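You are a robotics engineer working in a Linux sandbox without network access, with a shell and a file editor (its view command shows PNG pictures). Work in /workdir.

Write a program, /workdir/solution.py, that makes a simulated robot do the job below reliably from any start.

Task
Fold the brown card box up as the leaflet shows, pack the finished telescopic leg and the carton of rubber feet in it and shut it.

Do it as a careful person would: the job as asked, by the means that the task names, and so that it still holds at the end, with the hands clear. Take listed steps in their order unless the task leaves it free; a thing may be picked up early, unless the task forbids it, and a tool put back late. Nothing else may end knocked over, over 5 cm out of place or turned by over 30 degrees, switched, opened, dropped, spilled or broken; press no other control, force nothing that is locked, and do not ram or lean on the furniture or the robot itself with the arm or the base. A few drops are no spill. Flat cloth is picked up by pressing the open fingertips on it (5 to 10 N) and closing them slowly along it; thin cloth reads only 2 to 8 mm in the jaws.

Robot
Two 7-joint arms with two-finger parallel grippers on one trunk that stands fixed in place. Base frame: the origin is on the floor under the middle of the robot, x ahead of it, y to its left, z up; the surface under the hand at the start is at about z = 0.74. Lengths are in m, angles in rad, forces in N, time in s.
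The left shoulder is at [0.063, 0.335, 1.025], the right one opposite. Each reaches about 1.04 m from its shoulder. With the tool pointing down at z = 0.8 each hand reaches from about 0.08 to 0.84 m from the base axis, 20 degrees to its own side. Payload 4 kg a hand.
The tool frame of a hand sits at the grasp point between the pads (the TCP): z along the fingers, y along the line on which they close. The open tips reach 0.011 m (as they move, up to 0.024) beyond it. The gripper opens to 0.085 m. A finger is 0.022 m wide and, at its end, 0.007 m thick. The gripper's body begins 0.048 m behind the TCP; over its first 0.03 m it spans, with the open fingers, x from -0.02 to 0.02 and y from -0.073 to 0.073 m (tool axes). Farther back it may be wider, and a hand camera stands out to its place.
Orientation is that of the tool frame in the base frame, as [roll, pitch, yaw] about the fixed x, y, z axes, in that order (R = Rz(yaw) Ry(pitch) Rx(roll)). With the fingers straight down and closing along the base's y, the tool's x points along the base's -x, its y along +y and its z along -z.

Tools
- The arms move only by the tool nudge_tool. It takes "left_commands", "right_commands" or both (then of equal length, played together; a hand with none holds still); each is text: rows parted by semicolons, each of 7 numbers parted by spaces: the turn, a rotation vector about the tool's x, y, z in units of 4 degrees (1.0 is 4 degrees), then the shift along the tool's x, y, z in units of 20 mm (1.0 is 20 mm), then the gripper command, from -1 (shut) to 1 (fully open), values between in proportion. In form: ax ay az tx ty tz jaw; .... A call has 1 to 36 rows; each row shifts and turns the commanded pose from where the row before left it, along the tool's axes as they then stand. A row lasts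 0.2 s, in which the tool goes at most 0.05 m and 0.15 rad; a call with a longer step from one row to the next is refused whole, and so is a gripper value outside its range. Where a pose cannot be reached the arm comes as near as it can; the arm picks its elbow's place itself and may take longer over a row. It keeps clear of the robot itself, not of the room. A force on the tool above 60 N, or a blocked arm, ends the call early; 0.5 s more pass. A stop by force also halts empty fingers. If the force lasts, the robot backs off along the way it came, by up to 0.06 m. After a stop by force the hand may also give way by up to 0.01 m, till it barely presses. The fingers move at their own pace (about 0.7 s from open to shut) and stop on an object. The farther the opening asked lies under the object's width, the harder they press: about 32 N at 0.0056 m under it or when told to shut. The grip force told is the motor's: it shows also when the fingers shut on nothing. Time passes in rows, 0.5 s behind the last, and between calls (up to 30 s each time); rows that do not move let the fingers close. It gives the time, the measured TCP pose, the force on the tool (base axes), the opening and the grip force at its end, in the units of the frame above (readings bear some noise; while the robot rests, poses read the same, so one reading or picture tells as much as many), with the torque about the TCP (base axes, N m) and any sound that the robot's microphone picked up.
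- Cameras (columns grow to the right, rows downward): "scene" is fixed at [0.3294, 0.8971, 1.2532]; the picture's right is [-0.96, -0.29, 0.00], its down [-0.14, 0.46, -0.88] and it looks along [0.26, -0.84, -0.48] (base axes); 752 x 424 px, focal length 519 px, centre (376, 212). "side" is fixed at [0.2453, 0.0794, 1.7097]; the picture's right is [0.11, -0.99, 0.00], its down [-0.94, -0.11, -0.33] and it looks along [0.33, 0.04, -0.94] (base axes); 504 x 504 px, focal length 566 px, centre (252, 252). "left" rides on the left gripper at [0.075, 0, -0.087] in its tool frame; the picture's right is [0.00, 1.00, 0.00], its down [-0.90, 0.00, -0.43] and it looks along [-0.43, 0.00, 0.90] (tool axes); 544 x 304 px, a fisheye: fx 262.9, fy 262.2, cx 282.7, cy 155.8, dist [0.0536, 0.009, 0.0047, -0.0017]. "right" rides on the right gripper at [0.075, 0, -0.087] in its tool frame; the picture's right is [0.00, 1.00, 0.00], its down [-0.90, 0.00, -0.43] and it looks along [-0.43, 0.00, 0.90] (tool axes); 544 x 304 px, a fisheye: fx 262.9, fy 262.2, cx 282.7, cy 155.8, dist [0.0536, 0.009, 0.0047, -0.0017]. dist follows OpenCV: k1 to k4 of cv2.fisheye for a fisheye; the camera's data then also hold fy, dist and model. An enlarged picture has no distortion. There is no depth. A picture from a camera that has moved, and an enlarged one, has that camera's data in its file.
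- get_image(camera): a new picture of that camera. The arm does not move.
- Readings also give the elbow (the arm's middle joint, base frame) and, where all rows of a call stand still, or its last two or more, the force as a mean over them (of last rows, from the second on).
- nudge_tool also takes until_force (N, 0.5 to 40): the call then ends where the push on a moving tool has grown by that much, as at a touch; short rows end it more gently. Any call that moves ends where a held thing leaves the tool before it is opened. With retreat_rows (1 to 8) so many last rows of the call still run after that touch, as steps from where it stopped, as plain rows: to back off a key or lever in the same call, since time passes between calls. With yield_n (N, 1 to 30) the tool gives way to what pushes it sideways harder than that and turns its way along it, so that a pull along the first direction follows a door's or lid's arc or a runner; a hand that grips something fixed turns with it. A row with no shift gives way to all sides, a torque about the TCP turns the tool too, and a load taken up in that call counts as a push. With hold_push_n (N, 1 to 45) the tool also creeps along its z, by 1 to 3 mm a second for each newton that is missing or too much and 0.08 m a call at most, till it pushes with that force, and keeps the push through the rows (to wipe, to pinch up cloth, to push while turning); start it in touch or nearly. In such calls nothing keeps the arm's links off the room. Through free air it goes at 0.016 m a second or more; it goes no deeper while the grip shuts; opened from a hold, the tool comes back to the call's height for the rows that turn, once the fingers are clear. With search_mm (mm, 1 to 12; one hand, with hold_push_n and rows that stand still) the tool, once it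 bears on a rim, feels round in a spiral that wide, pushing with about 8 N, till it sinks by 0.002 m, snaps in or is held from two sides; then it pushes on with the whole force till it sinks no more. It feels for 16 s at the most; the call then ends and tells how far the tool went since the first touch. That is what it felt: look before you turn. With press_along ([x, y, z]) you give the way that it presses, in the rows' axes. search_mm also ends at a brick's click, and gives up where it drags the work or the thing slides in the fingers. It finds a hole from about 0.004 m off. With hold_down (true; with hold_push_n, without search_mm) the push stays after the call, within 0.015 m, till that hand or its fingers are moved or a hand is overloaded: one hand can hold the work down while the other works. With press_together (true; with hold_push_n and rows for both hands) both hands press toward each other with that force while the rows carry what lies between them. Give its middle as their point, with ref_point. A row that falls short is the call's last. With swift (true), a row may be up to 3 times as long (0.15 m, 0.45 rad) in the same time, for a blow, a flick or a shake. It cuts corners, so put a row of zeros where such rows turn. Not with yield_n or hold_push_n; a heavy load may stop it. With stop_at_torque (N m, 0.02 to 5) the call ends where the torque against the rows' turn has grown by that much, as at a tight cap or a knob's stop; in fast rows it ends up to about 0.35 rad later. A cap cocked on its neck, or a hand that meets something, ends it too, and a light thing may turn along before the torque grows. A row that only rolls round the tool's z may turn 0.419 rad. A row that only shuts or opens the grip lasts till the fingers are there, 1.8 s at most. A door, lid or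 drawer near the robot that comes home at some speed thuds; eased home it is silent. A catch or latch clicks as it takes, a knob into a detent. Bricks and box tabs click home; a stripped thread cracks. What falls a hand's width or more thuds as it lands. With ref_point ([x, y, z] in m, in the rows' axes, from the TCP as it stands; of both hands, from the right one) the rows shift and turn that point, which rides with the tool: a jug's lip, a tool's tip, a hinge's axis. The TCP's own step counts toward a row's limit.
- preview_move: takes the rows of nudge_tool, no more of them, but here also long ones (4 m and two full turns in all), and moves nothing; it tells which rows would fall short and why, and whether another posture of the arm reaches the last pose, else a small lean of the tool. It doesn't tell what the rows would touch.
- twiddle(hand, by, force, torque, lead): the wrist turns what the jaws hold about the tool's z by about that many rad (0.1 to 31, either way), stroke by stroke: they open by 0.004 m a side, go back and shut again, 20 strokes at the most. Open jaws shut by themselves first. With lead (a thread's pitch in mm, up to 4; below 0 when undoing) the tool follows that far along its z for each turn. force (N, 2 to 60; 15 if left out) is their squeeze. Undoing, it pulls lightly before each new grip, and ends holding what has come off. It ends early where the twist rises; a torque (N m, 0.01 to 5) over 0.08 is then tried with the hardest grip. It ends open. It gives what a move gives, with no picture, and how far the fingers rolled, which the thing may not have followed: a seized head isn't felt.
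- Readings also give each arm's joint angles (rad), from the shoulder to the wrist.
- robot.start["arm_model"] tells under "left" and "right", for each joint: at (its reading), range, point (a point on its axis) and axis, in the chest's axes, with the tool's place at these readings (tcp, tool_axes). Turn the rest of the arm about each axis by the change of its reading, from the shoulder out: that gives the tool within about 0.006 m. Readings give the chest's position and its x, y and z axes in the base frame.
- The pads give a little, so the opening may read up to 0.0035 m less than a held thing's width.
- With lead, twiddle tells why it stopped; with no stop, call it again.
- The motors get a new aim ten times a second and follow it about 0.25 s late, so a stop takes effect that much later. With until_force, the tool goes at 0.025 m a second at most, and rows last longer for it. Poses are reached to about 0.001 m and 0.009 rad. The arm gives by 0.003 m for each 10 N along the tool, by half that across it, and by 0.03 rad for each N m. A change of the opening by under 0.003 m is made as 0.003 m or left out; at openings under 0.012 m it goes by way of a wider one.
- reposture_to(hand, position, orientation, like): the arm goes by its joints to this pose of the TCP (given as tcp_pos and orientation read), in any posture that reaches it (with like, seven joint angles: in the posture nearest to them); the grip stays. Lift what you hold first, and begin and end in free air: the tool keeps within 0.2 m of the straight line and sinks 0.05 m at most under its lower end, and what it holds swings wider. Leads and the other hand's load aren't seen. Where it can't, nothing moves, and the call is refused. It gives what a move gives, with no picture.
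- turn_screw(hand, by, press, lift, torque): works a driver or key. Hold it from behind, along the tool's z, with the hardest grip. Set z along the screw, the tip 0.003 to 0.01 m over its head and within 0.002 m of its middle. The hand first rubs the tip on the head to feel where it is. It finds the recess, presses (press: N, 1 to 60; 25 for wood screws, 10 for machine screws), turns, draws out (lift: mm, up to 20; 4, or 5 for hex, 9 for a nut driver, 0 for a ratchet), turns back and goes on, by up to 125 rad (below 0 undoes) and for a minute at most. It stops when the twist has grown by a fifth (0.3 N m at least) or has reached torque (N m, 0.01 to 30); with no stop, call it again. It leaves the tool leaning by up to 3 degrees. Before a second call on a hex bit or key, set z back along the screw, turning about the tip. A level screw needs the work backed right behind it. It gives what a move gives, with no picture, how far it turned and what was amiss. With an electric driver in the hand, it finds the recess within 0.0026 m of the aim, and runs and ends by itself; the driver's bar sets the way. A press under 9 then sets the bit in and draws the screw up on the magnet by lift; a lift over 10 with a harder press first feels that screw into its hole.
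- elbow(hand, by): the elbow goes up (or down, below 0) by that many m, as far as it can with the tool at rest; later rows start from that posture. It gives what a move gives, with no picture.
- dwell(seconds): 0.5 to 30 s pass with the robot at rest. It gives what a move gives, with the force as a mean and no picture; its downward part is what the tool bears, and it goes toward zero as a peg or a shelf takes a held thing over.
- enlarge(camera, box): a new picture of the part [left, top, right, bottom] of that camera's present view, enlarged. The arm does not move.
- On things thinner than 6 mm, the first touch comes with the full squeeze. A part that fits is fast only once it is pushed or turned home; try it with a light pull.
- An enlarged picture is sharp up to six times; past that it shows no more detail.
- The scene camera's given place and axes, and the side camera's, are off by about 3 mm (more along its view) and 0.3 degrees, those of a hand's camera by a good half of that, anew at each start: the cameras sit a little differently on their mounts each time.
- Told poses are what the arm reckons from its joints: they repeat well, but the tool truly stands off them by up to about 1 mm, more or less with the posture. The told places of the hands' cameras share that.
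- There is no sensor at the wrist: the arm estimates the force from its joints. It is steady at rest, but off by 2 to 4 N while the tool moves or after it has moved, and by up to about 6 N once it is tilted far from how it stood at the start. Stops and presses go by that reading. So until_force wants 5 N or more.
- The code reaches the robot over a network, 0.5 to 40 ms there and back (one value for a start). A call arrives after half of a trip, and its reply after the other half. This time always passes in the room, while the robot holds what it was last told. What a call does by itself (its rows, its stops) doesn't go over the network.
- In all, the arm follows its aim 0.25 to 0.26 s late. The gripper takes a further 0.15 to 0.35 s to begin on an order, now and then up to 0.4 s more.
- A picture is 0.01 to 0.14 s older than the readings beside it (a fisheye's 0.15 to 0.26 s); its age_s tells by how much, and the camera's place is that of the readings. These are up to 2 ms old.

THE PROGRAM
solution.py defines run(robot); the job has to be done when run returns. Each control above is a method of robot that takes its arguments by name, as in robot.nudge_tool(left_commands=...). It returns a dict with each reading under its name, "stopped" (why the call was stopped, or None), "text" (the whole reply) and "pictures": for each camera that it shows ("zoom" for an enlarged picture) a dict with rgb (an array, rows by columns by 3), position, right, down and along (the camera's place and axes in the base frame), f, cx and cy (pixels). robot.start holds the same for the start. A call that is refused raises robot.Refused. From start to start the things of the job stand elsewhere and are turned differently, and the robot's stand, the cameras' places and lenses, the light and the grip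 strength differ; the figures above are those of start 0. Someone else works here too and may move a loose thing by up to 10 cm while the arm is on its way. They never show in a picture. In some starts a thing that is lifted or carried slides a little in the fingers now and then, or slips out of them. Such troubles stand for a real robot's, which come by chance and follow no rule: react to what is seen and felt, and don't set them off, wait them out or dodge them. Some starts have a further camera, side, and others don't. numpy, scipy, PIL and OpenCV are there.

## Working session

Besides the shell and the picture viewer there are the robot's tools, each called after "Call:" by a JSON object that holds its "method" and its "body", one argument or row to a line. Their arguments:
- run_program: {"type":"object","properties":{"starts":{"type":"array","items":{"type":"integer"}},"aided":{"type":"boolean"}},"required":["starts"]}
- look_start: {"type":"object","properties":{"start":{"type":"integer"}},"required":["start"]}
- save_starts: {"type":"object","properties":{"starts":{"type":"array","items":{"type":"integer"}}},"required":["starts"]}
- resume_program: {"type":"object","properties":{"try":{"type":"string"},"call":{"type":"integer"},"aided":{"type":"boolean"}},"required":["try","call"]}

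Start 0 reads:
clock: 0.0
left_tcp_pos: [0.5142, 0.3597, 1.0643]
left_orientation: [-3.141, 0.0, 3.142]
left_contact_force: [0.0, 0.0, 0.0]
left_torque: [0.0, 0.0, 0.0]
left_gripper_width: 0.0853
left_grasp_force: 0.0
left_joint angles: [0.546, 0.45, 0.976, 1.393, -0.368, 1.489, -2.73]
left_elbow: [0.2248, 0.24, 1.401]
right_tcp_pos: [0.5242, -0.1406, 1.0337]
right_orientation: [-3.141, 0.0, -3.138]
right_contact_force: [0.0, 0.0, 0.0]
right_torque: [0.0, 0.0, 0.0]
right_gripper_width: 0.0853
right_grasp_force: 0.0
right_joint angles: [0.0, 0.565, -0.693, 1.257, 0.351, 1.44, 2.485]
right_elbow: [0.282, -0.3371, 1.3821]
chest position: [-0.0001, -0.0001, 1.0249]
chest axes: [[1.0, 0.0004, 0.0], [-0.0004, 1.0, 0.0], [0.0, 0.0, 1.0]]
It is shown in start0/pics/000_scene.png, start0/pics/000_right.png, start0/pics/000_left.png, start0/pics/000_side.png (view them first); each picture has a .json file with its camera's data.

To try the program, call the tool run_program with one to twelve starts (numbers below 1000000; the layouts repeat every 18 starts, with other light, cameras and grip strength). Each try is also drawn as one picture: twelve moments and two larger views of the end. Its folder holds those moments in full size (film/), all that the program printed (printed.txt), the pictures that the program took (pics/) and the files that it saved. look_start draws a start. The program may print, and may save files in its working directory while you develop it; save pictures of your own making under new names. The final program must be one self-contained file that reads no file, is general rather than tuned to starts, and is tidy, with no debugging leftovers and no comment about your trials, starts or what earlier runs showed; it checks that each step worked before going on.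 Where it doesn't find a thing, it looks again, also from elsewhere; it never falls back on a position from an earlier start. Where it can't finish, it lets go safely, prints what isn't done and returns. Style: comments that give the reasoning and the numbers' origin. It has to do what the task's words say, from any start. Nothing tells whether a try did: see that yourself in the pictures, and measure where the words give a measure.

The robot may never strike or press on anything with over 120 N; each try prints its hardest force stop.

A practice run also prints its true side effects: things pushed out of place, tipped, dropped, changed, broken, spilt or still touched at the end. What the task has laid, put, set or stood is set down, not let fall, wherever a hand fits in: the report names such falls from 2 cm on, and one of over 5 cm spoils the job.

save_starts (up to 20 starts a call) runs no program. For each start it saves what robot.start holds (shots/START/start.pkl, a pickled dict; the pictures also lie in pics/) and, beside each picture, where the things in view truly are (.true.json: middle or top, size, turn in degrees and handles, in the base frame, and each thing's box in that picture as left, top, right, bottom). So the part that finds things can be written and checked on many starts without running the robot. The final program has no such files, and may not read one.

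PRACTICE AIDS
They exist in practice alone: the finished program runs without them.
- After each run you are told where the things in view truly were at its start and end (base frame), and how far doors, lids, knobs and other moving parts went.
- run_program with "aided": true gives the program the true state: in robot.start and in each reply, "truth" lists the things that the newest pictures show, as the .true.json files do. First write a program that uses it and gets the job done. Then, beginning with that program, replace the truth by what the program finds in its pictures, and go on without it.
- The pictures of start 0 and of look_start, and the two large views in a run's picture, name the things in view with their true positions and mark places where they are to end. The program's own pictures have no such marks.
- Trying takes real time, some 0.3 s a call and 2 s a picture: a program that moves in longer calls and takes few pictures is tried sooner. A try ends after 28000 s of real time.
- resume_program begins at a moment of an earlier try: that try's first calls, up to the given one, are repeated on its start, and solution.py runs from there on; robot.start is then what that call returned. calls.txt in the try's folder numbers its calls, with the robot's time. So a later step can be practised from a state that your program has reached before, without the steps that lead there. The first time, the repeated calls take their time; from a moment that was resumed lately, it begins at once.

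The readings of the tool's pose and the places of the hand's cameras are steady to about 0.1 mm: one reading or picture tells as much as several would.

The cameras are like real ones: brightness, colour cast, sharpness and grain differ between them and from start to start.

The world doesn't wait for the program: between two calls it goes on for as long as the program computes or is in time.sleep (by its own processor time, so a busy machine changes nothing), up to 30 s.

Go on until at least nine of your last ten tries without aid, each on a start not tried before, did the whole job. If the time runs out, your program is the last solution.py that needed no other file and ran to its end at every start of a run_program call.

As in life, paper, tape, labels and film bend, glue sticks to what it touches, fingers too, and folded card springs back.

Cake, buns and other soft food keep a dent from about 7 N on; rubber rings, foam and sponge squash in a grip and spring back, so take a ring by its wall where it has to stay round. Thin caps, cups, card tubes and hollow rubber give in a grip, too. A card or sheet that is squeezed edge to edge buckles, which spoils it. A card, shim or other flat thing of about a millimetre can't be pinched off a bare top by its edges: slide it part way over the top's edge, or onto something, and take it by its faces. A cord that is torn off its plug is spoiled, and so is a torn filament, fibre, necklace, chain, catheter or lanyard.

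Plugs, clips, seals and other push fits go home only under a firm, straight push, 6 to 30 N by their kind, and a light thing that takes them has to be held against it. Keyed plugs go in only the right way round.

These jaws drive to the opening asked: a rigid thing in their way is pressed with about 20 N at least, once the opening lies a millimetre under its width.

```bash
cd /workdir; ls -laR . | head -60; cat start0/pics/*.json; nproc; free -g; python3 -c "import numpy, scipy, cv2, PIL; print(numpy.__version__, scipy.__version__, cv2.__version__, PIL.__version__)"; python3 --version
```

```text
.:
total 16
drwxr-xr-x  4 agent agent 4096 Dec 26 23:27 .
drwxr-xr-x 22 root  root  4096 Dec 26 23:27 ..
drwxr-xr-x  2 agent agent 4096 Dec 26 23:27 pics
drwxr-xr-x  3 agent agent 4096 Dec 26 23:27 start0

./pics:
total 8
drwxr-xr-x 2 agent agent 4096 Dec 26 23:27 .
drwxr-xr-x 4 agent agent 4096 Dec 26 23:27 ..

./start0:
total 12
drwxr-xr-x 3 agent agent 4096 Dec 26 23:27 .
drwxr-xr-x 4 agent agent 4096 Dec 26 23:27 ..
drwxr-xr-x 2 agent agent 4096 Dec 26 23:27 pics

./start0/pics:
total 1300
drwxr-xr-x 2 agent agent   4096 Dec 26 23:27 .
drwxr-xr-x 3 agent agent   4096 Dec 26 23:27 ..
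-rw-r--r-- 1 agent agent    271 Jan  1  1970 000_left.json
-rw-r--r-- 1 agent agent 283067 Jan  1  1970 000_left.png
-rw-r--r-- 1 agent agent    271 Jan  1  1970 000_right.json
-rw-r--r-- 1 agent agent 238044 Jan  1  1970 000_right.png
-rw-r--r-- 1 agent agent    198 Jan  1  1970 000_scene.json
-rw-r--r-- 1 agent agent 416721 Jan  1  1970 000_scene.png
-rw-r--r-- 1 agent agent    198 Jan  1  1970 000_side.json
-rw-r--r-- 1 agent agent 357202 Jan  1  1970 000_side.png
{"position": [0.4385, 0.3591, 1.1506], "right": [-0.001, 1.0, -0.0012], "down": [0.9028, 0.0014, 0.4301], "along": [0.4301, -0.0006, -0.9028], "f": 262.9, "cx": 282.7, "cy": 155.8, "fy": 262.2, "dist": [0.0536, 0.009, 0.0047, -0.0017], "model": "fisheye", "age_s": 0.229}{"position": [0.4493, -0.1406, 1.1212], "right": [-0.005, 1.0, -0.0013], "down": [0.9034, 0.0051, 0.4288], "along": [0.4288, 0.0009, -0.9034], "f": 262.9, "cx": 282.7, "cy": 155.8, "fy": 262.2, "dist": [0.0536, 0.009, 0.0047, -0.0017], "model": "fisheye", "age_s": 0.219}{"position": [0.3294, 0.8971, 1.2532], "right": [-0.9558, -0.294, 0.0], "down": [-0.1404, 0.4566, -0.8785], "along": [0.2583, -0.8397, -0.4777], "f": 519.0, "cx": 376.0, "cy": 212.0, "age_s": 0.025}{"position": [0.2453, 0.0794, 1.7097], "right": [0.1135, -0.9935, 0.0], "down": [-0.9383, -0.1072, -0.3287], "along": [0.3266, 0.0373, -0.9444], "f": 565.5, "cx": 252.0, "cy": 252.0, "age_s": 0.049}2
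               total        used        free      shared  buff/cache   available
Mem:               3           0           3           0           0           3
Swap:              0           0           0
2.3.5 1.16.1 4.12.0 12.3.0
Python 3.13.15
```

View /workdir/start0/pics/000_scene.png

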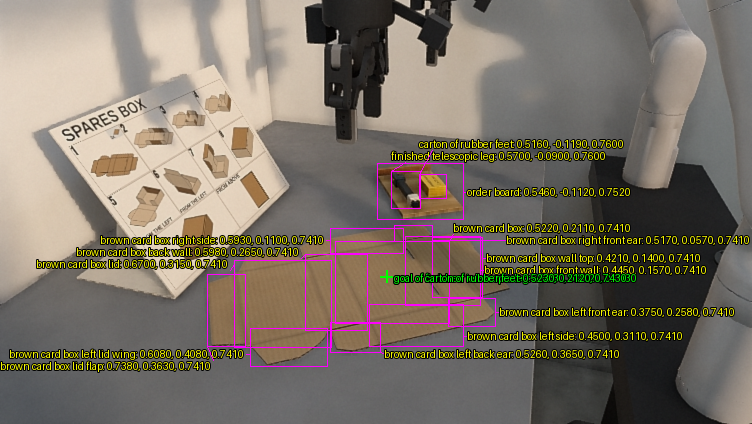

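View /workdir/start0/pics/000_side.png

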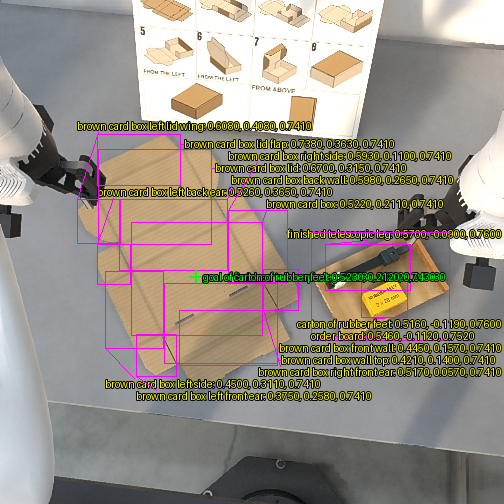

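View /workdir/start0/pics/000_right.png

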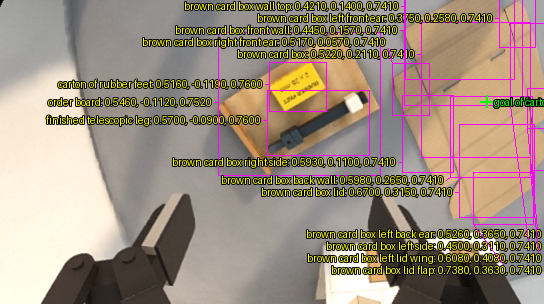

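View /workdir/start0/pics/000_left.png

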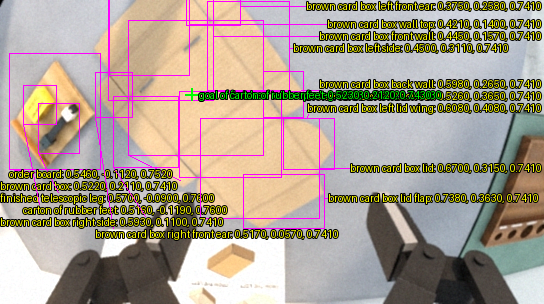

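Call:
{"method": "save_starts", "body": {
  "starts": [0,1,2,3,4,5,6,7,8,9,10,11,12,13,14,15,16,17]
}}

```text
shots/0: start.pkl, pics/000_scene.true.json, pics/000_right.true.json, pics/000_left.true.json, pics/000_side.true.json
shots/1: start.pkl, pics/000_scene.true.json, pics/000_right.true.json, pics/000_left.true.json, pics/000_side.true.json
shots/2: start.pkl, pics/000_scene.true.json, pics/000_right.true.json, pics/000_left.true.json, pics/000_side.true.json
shots/3: start.pkl, pics/000_scene.true.json, pics/000_right.true.json, pics/000_left.true.json, pics/000_side.true.json
shots/4: start.pkl, pics/000_scene.true.json, pics/000_right.true.json, pics/000_left.true.json, pics/000_side.true.json
shots/5: start.pkl, pics/000_scene.true.json, pics/000_right.true.json, pics/000_left.true.json, pics/000_side.true.json
shots/6: start.pkl, pics/000_scene.true.json, pics/000_right.true.json, pics/000_left.true.json, pics/000_side.true.json
shots/7: start.pkl, pics/000_scene.true.json, pics/000_right.true.json, pics/000_left.true.json, pics/000_side.true.json
shots/8: start.pkl, pics/000_scene.true.json, pics/000_right.true.json, pics/000_left.true.json, pics/000_side.true.json
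shots/9: start.pkl, pics/000_scene.true.json, pics/000_right.true.json, pics/000_left.true.json, pics/000_side.true.json
shots/10: start.pkl, pics/000_scene.true.json, pics/000_right.true.json, pics/000_left.true.json, pics/000_side.true.json
shots/11: start.pkl, pics/000_scene.true.json, pics/000_right.true.json, pics/000_left.true.json, pics/000_side.true.json
shots/12: start.pkl, pics/000_scene.true.json, pics/000_right.true.json, pics/000_left.true.json, pics/000_side.true.json
shots/13: start.pkl, pics/000_scene.true.json, pics/000_right.true.json, pics/000_left.true.json, pics/000_side.true.json
shots/14: start.pkl, pics/000_scene.true.json, pics/000_right.true.json, pics/000_left.true.json, pics/000_side.true.json
shots/15: start.pkl, pics/000_scene.true.json, pics/000_right.true.json, pics/000_left.true.json, pics/000_side.true.json
shots/16: start.pkl, pics/000_scene.true.json, pics/000_right.true.json, pics/000_left.true.json, pics/000_side.true.json
shots/17: start.pkl, pics/000_scene.true.json, pics/000_right.true.json, pics/000_left.true.json, pics/000_side.true.json
```

```bash
cd /workdir; ls -R shots | head -40; cat shots/0/pics/*side*.true.json | python3 -m json.tool | head -400
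```

```text
shots:
0
1
10
11
12
13
14
15
16
17
2
3
4
5
6
7
8
9

shots/0:
pics
start.pkl

shots/0/pics:
000_left.json
000_left.png
000_left.true.json
000_right.json
000_right.png
000_right.true.json
000_scene.json
000_scene.png
000_scene.true.json
000_side.json
000_side.png
000_side.true.json

shots/1:
pics
{
    "time_s": 0.0,
    "things": [
        {
            "name": "brown card box",
            "centre": [
                0.522,
                0.211,
                0.741
            ],
            "size": [
                0.193,
                0.133,
                0.003
            ],
            "yaw": -55.0,
            "tilt": 0,
            "foot_top_z": [
                0.74,
                0.743
            ],
            "box": [
                131,
                222,
                262,
                335
            ]
        },
        {
            "name": "finished telescopic leg",
            "centre": [
                0.57,
                -0.09,
                0.76
            ],
            "size": [
                0.163,
                0.024,
                0.022
            ],
            "yaw": -58.0,
            "tilt": 0,
            "foot_top_z": [
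                0.749,
                0.771
            ],
            "box": [
                325,
                244,
                410,
                290
            ]
        },
        {
            "name": "brown card box inside",
            "top": [
                0.523,
                0.212,
                0.743
            ],
            "size": [
                0.166,
                0.096
            ],
            "yaw": -55.0
        },
        {
            "name": "carton of rubber feet",
            "centre": [
                0.516,
                -0.119,
                0.76
            ],
            "size": [
                0.064,
                0.04,
                0.023
            ],
            "yaw": -58.0,
            "tilt": 0,
            "foot_top_z": [
                0.749,
                0.772
            ],
            "box": [
                361,
                279,
                407,
                317
            ]
        },
        {
            "name": "order board",
            "centre": [
                0.546,
                -0.112,
                0.752
            ],
            "size": [
                0.13,
                0.2,
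                0.025
            ],
            "yaw": -148.0,
            "tilt": 0,
            "foot_top_z": [
                0.74,
                0.765
            ],
            "box": [
                311,
                232,
                449,
                340
            ]
        },
        {
            "name": "brown card box left back ear",
            "centre": [
                0.526,
                0.365,
                0.741
            ],
            "handles": [
                [
                    0.551,
                    0.369,
                    0.741
                ]
            ],
            "moves": "turns",
            "axis": [
                0.58,
                -0.82,
                0.0
            ],
            "pivot": [
                0.502,
                0.348,
                0.741
            ],
            "now": 0.0,
            "shut_open": [
                90.0,
                0.0
            ],
            "box": [
                97,
                244,
                130,
                284
            ]
        },
        {
            "name": "brown card box left side",
            "centre": [
                0.45,
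                0.311,
                0.741
            ],
            "moves": "turns",
            "axis": [
                0.82,
                0.58,
                0.0
            ],
            "pivot": [
                0.466,
                0.29,
                0.741
            ],
            "now": -0.0,
            "shut_open": [
                90.0,
                0.0
            ],
            "box": [
                105,
                271,
                163,
                348
            ]
        },
        {
            "name": "brown card box left lid wing",
            "centre": [
                0.608,
                0.408,
                0.741
            ],
            "handles": [
                [
                    0.608,
                    0.43,
                    0.741
                ]
            ],
            "moves": "turns",
            "axis": [
                0.82,
                0.58,
                0.0
            ],
            "pivot": [
                0.617,
                0.39,
                0.741
            ],
            "now": 0.0,
            "shut_open": [
                90.0,
                0.0
            ],
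            "box": [
                77,
                199,
                120,
                243
            ]
        },
        {
            "name": "brown card box back wall",
            "centre": [
                0.598,
                0.265,
                0.741
            ],
            "moves": "turns",
            "axis": [
                0.58,
                -0.82,
                0.0
            ],
            "pivot": [
                0.576,
                0.249,
                0.741
            ],
            "now": -0.0,
            "shut_open": [
                90.0,
                0.0
            ],
            "box": [
                119,
                199,
                227,
                270
            ]
        },
        {
            "name": "brown card box right front ear",
            "centre": [
                0.517,
                0.057,
                0.741
            ],
            "handles": [
                [
                    0.496,
                    0.047,
                    0.741
                ]
            ],
            "moves": "turns",
            "axis": [
                -0.58,
                0.82,
                0.0
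            ],
            "pivot": [
                0.541,
                0.073,
                0.741
            ],
            "now": -0.0,
            "shut_open": [
                90.0,
                0.0
            ],
            "box": [
                263,
                269,
                298,
                310
            ]
        },
        {
            "name": "brown card box lid",
            "centre": [
                0.67,
                0.315,
                0.741
            ],
            "moves": "turns",
            "axis": [
                0.58,
                -0.82,
                0.0
            ],
            "pivot": [
                0.619,
                0.28,
                0.741
            ],
            "now": -0.0,
            "shut_open": [
                90.0,
                0.0
            ],
            "box": [
                98,
                149,
                211,
                244
            ]
        },
        {
            "name": "brown card box left front ear",
            "centre": [
                0.375,
                0.258,
                0.741
            ],
            "handles": [
                [
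                    0.363,
                    0.236,
                    0.741
                ]
            ],
            "moves": "turns",
            "axis": [
                -0.58,
                0.82,
                0.0
            ],
            "pivot": [
                0.399,
                0.275,
                0.741
            ],
            "now": -0.0,
            "shut_open": [
                90.0,
                0.0
            ],
            "box": [
                136,
                334,
                176,
                376
            ]
        },
        {
            "name": "brown card box front wall",
            "centre": [
                0.445,
                0.157,
                0.741
            ],
            "moves": "turns",
            "axis": [
                -0.58,
                0.82,
                0.0
            ],
            "pivot": [
                0.467,
                0.172,
                0.741
            ],
            "now": -0.0,
            "shut_open": [
                90.0,
                0.0
            ],
            "box": [
                164,
                283,
                277,
                363
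            ]
        },
        {
            "name": "brown card box right side",
            "centre": [
                0.593,
                0.11,
                0.741
            ],
            "moves": "turns",
            "axis": [
                -0.82,
                -0.58,
                0.0
            ],
            "pivot": [
                0.577,
                0.132,
```

```bash
cd /workdir; python3 -c "
import json,glob
for s in range(18):
    d={}
    for f in glob.glob(f'shots/{s}/pics/*.true.json'):
        for t in json.load(open(f))['things']:
            d[t['name']]=t
    if s==0:
        for k,t in d.items():
            t.pop('box',None); print(t)
    b=d['brown card box']; l=d['finished telescopic leg']; c=d['carton of rubber feet']; o=d['order board']
    print(s,b['centre'],b['size'],b['yaw'],'|',l['centre'],l['size'],l['yaw'],'|',c['centre'],c['size'],c['yaw'],'|',o['centre'],o['yaw'], [k for k in d if not k.startswith('brown') and k not in ('finished telescopic leg','carton of rubber feet','order board')])
"
python3 -c "
import pickle
d=pickle.load(open('/workdir/shots/0/start.pkl','rb'))
for k,v in d.items():
    if k=='pictures':
        for c,p in v.items(): print(c,{a:(b.shape if a=='rgb' else b) for a,b in p.items()})
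    else: print(k,v)
"
python3 -c "
from PIL import Image
for cam,w,h,n in (('side',504,504,3),('scene',752,424,3)):
  for part in range(2):
    im=Image.new('RGB',(w*3,h*3))
    for i in range(9):
        im.paste(Image.open(f'/workdir/shots/{part*9+i}/pics/000_{cam}.png'),((i%3)*w,(i//3)*h))
    im.save(f'/workdir/m_{cam}{part}.png')
"
```

```text
{'name': 'brown card box', 'centre': [0.522, 0.211, 0.741], 'size': [0.193, 0.133, 0.003], 'yaw': -55.0, 'tilt': 0, 'foot_top_z': [0.74, 0.743]}
{'name': 'finished telescopic leg', 'centre': [0.57, -0.09, 0.76], 'size': [0.163, 0.024, 0.022], 'yaw': -58.0, 'tilt': 0, 'foot_top_z': [0.749, 0.771]}
{'name': 'brown card box inside', 'top': [0.523, 0.212, 0.743], 'size': [0.166, 0.096], 'yaw': -55.0}
{'name': 'carton of rubber feet', 'centre': [0.516, -0.119, 0.76], 'size': [0.064, 0.04, 0.023], 'yaw': -58.0, 'tilt': 0, 'foot_top_z': [0.749, 0.772]}
{'name': 'order board', 'centre': [0.546, -0.112, 0.752], 'size': [0.13, 0.2, 0.025], 'yaw': -148.0, 'tilt': 0, 'foot_top_z': [0.74, 0.765]}
{'name': 'brown card box left back ear', 'centre': [0.526, 0.365, 0.741], 'handles': [[0.551, 0.369, 0.741]], 'moves': 'turns', 'axis': [0.58, -0.82, 0.0], 'pivot': [0.502, 0.348, 0.741], 'now': 0.0, 'shut_open': [90.0, 0.0]}
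{'name': 'brown card box left side', 'centre': [0.45, 0.311, 0.741], 'moves': 'turns', 'axis': [0.82, 0.58, 0.0], 'pivot': [0.466, 0.29, 0.741], 'now': -0.0, 'shut_open': [90.0, 0.0]}
{'name': 'brown card box left lid wing', 'centre': [0.608, 0.408, 0.741], 'handles': [[0.608, 0.43, 0.741]], 'moves': 'turns', 'axis': [0.82, 0.58, 0.0], 'pivot': [0.617, 0.39, 0.741], 'now': 0.0, 'shut_open': [90.0, 0.0]}
{'name': 'brown card box back wall', 'centre': [0.598, 0.265, 0.741], 'moves': 'turns', 'axis': [0.58, -0.82, 0.0], 'pivot': [0.576, 0.249, 0.741], 'now': -0.0, 'shut_open': [90.0, 0.0]}
{'name': 'brown card box right front ear', 'centre': [0.517, 0.057, 0.741], 'handles': [[0.496, 0.047, 0.741]], 'moves': 'turns', 'axis': [-0.58, 0.82, 0.0], 'pivot': [0.541, 0.073, 0.741], 'now': -0.0, 'shut_open': [90.0, 0.0]}
{'name': 'brown card box lid', 'centre': [0.67, 0.315, 0.741], 'moves': 'turns', 'axis': [0.58, -0.82, 0.0], 'pivot': [0.619, 0.28, 0.741], 'now': -0.0, 'shut_open': [90.0, 0.0]}
{'name': 'brown card box left front ear', 'centre': [0.375, 0.258, 0.741], 'handles': [[0.363, 0.236, 0.741]], 'moves': 'turns', 'axis': [-0.58, 0.82, 0.0], 'pivot': [0.399, 0.275, 0.741], 'now': -0.0, 'shut_open': [90.0, 0.0]}
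{'name': 'brown card box front wall', 'centre': [0.445, 0.157, 0.741], 'moves': 'turns', 'axis': [-0.58, 0.82, 0.0], 'pivot': [0.467, 0.172, 0.741], 'now': -0.0, 'shut_open': [90.0, 0.0]}
{'name': 'brown card box right side', 'centre': [0.593, 0.11, 0.741], 'moves': 'turns', 'axis': [-0.82, -0.58, 0.0], 'pivot': [0.577, 0.132, 0.741], 'now': -0.0, 'shut_open': [90.0, 0.0]}
{'name': 'brown card box lid flap', 'centre': [0.738, 0.363, 0.741], 'handles': [[0.75, 0.372, 0.741]], 'moves': 'turns', 'axis': [0.58, -0.82, 0.0], 'pivot': [0.72, 0.351, 0.741], 'now': 0.0, 'shut_open': [90.0, 0.0]}
{'name': 'brown card box wall top', 'centre': [0.421, 0.14, 0.741], 'moves': 'turns', 'axis': [-0.58, 0.82, 0.0], 'pivot': [0.424, 0.142, 0.741], 'now': -0.0, 'shut_open': [90.0, 0.0]}
0 [0.522, 0.211, 0.741] [0.193, 0.133, 0.003] -55.0 | [0.57, -0.09, 0.76] [0.163, 0.024, 0.022] -58.0 | [0.516, -0.119, 0.76] [0.064, 0.04, 0.023] -58.0 | [0.546, -0.112, 0.752] -148.0 []
1 [0.38, 0.163, 0.741] [0.193, 0.133, 0.003] -61.0 | [0.449, -0.098, 0.76] [0.163, 0.024, 0.022] 22.0 | [0.469, -0.157, 0.76] [0.064, 0.04, 0.023] 22.0 | [0.467, -0.126, 0.752] -68.0 []
2 [0.564, 0.173, 0.741] [0.193, 0.133, 0.003] -9.0 | [0.588, -0.169, 0.76] [0.163, 0.024, 0.022] -26.0 | [0.557, -0.223, 0.76] [0.064, 0.04, 0.023] -26.0 | [0.579, -0.2, 0.752] -116.0 []
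3 [0.427, 0.155, 0.741] [0.193, 0.133, 0.003] -84.0 | [0.339, -0.197, 0.76] [0.163, 0.024, 0.022] 91.0 | [0.401, -0.199, 0.76] [0.064, 0.04, 0.023] 91.0 | [0.371, -0.19, 0.752] 1.0 []
4 [0.415, 0.147, 0.741] [0.193, 0.133, 0.003] -67.0 | [0.424, -0.157, 0.76] [0.163, 0.024, 0.022] 75.0 | [0.483, -0.177, 0.76] [0.064, 0.04, 0.023] 75.0 | [0.457, -0.159, 0.752] -15.0 ['box leaflet']
5 [0.401, 0.141, 0.741] [0.193, 0.133, 0.003] -90.0 | [0.399, -0.071, 0.76] [0.163, 0.024, 0.022] 1.0 | [0.397, -0.133, 0.76] [0.064, 0.04, 0.023] 1.0 | [0.406, -0.103, 0.752] -89.0 ['box leaflet']
6 [0.397, 0.184, 0.741] [0.193, 0.133, 0.003] -109.0 | [0.432, -0.084, 0.76] [0.163, 0.024, 0.022] 37.0 | [0.465, -0.136, 0.76] [0.064, 0.04, 0.023] 37.0 | [0.455, -0.106, 0.752] -53.0 ['box leaflet']
7 [0.394, 0.157, 0.741] [0.193, 0.133, 0.003] -30.0 | [0.385, -0.185, 0.76] [0.163, 0.024, 0.022] -99.0 | [0.324, -0.172, 0.76] [0.064, 0.04, 0.023] -99.0 | [0.352, -0.186, 0.752] 171.0 []
8 [0.463, 0.151, 0.741] [0.193, 0.133, 0.003] -81.0 | [0.431, -0.073, 0.76] [0.163, 0.024, 0.022] 3.0 | [0.43, -0.136, 0.76] [0.064, 0.04, 0.023] 3.0 | [0.439, -0.105, 0.752] -87.0 []
stopped None
text clock: 0.0
left_tcp_pos: [0.5142, 0.3597, 1.0643]
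left_orientation: [-3.141, 0.0, 3.142]
left_contact_force: [0.0, 0.0, 0.0]
left_torque: [0.0, 0.0, 0.0]
left_gripper_width: 0.0853
left_grasp_force: 0.0
left_joint angles: [0.546, 0.45, 0.976, 1.393, -0.368, 1.489, -2.73]
left_elbow: [0.2248, 0.24, 1.401]
right_tcp_pos: [0.5242, -0.1406, 1.0337]
right_orientation: [-3.141, 0.0, -3.138]
right_contact_force: [0.0, 0.0, 0.0]
right_torque: [0.0, 0.0, 0.0]
right_gripper_width: 0.0853
right_grasp_force: 0.0
right_joint angles: [0.0, 0.565, -0.693, 1.257, 0.351, 1.44, 2.485]
right_elbow: [0.282, -0.3371, 1.3821]
chest position: [-0.0001, -0.0001, 1.0249]
chest axes: [[1.0, 0.0004, 0.0], [-0.0004, 1.0, 0.0], [0.0, 0.0, 1.0]]
clock 0.0
left_tcp_pos [0.5142, 0.3597, 1.0643]
left_orientation [-3.141, 0.0, 3.142]
left_contact_force [0.0, 0.0, 0.0]
left_torque [0.0, 0.0, 0.0]
left_gripper_width 0.0853
left_grasp_force 0.0
left_joint angles [0.546, 0.45, 0.976, 1.393, -0.368, 1.489, -2.73]
left_elbow [0.2248, 0.24, 1.401]
right_tcp_pos [0.5242, -0.1406, 1.0337]
right_orientation [-3.141, 0.0, -3.138]
right_contact_force [0.0, 0.0, 0.0]
right_torque [0.0, 0.0, 0.0]
right_gripper_width 0.0853
right_grasp_force 0.0
right_joint angles [0.0, 0.565, -0.693, 1.257, 0.351, 1.44, 2.485]
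right_elbow [0.282, -0.3371, 1.3821]
chest position [-0.0001, -0.0001, 1.0249]
chest axes [[1.0, 0.0004, 0.0], [-0.0004, 1.0, 0.0], [0.0, 0.0, 1.0]]
scene {'position': array([0.3294, 0.8971, 1.2532]), 'right': array([-0.9558, -0.294 ,  0.    ]), 'down': array([-0.1404,  0.4566, -0.8785]), 'along': array([ 0.2583, -0.8397, -0.4777]), 'f': 519.0, 'cx': 376.0, 'cy': 212.0, 'age_s': 0.025, 'rgb': (424, 752, 3)}
right {'position': array([ 0.4493, -0.1406,  1.1212]), 'right': array([-0.005 ,  1.    , -0.0013]), 'down': array([0.9034, 0.0051, 0.4288]), 'along': array([ 4.288e-01,  9.000e-04, -9.034e-01]), 'f': 262.9, 'cx': 282.7, 'cy': 155.8, 'fy': 262.2, 'dist': array([ 0.0536,  0.009 ,  0.0047, -0.0017]), 'model': 'fisheye', 'age_s': 0.219, 'rgb': (304, 544, 3)}
left {'position': array([0.4385, 0.3591, 1.1506]), 'right': array([-0.001 ,  1.    , -0.0012]), 'down': array([0.9028, 0.0014, 0.4301]), 'along': array([ 4.301e-01, -6.000e-04, -9.028e-01]), 'f': 262.9, 'cx': 282.7, 'cy': 155.8, 'fy': 262.2, 'dist': array([ 0.0536,  0.009 ,  0.0047, -0.0017]), 'model': 'fisheye', 'age_s': 0.229, 'rgb': (304, 544, 3)}
side {'position': array([0.2453, 0.0794, 1.7097]), 'right': array([ 0.1135, -0.9935,  0.    ]), 'down': array([-0.9383, -0.1072, -0.3287]), 'along': array([ 0.3266,  0.0373, -0.9444]), 'f': 565.5, 'cx': 252.0, 'cy': 252.0, 'age_s': 0.049, 'rgb': (504, 504, 3)}
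arm_model {'left': {'at': [0.54559, 0.4496, 0.97546, 1.3933, -0.36914, 1.48911, -2.72969], 'range': [[-3.05433, 3.05433], [-2.19911, 2.19911], [-3.05433, 3.05433], [0.03491, 2.53073], [-3.05433, 3.05433], [-2.04204, 2.04204], [-3.05433, 3.05433]], 'point': [[0.06, 0.33, -0.1284], [0.0628, 0.3346, 0.0], [0.1442, 0.2926, 0.1895], [0.2246, 0.2396, 0.3767], [0.4172, 0.3173, 0.3575], [0.514, 0.3594, 0.3489], [0.5142, 0.3593, 0.1815]], 'axis': [[0.0, 0.0, -1.0], [0.5189, 0.8548, 0.0], [0.3715, -0.2255, 0.9006], [-0.3465, 0.8663, 0.3598], [0.9134, 0.399, -0.0809], [-0.4003, 0.9164, 0.0002], [0.0005, 0.0005, -1.0]], 'slides': [False, False, False, False, False, False, False], 'tcp': [0.5143, 0.3594, 0.0394], 'tool_axes': [[-1.0, 0.0, -0.0005], [0.0, 1.0, 0.0005], [0.0005, 0.0005, -1.0]]}, 'right': {'at': [-0.0007, 0.56479, -0.69307, 1.25734, 0.35133, 1.43955, 2.48622], 'range': [[-3.05433, 3.05433], [-2.19911, 2.19911], [-3.05433, 3.05433], [0.03491, 2.53073], [-3.05433, 3.05433], [-2.04204, 2.04204], [-3.05433, 3.05433]], 'point': [[0.06, -0.33, -0.1284], [0.06, -0.3354, 0.0], [0.1726, -0.3418, 0.1777], [0.2818, -0.337, 0.3576], [0.4417, -0.2055, 0.3324], [0.5246, -0.1411, 0.3185], [0.5243, -0.1408, 0.1511]], 'axis': [[0.0, 0.0, 1.0], [0.0006, 1.0, 0.0], [-0.5353, 0.0003, -0.8447], [-0.5391, 0.7697, 0.3419], [-0.7836, -0.6072, 0.1312], [-0.6124, 0.7905, 0.0009], [0.0008, -0.0005, 1.0]], 'slides': [False, False, False, False, False, False, False], 'tcp': [0.5242, -0.1408, 0.009], 'tool_axes': [[-1.0, -0.0037, 0.0008], [-0.0037, 1.0, 0.0005], [-0.0008, 0.0005, -1.0]]}}Traceback (most recent call last):
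  File "<string>", line 11, in <module>
    b=d['brown card box']; l=d['finished telescopic leg']; c=d['carton of rubber feet']; o=d['order board']
                                                                                           ~^^^^^^^^^^^^^^^
KeyError: 'order board'
```

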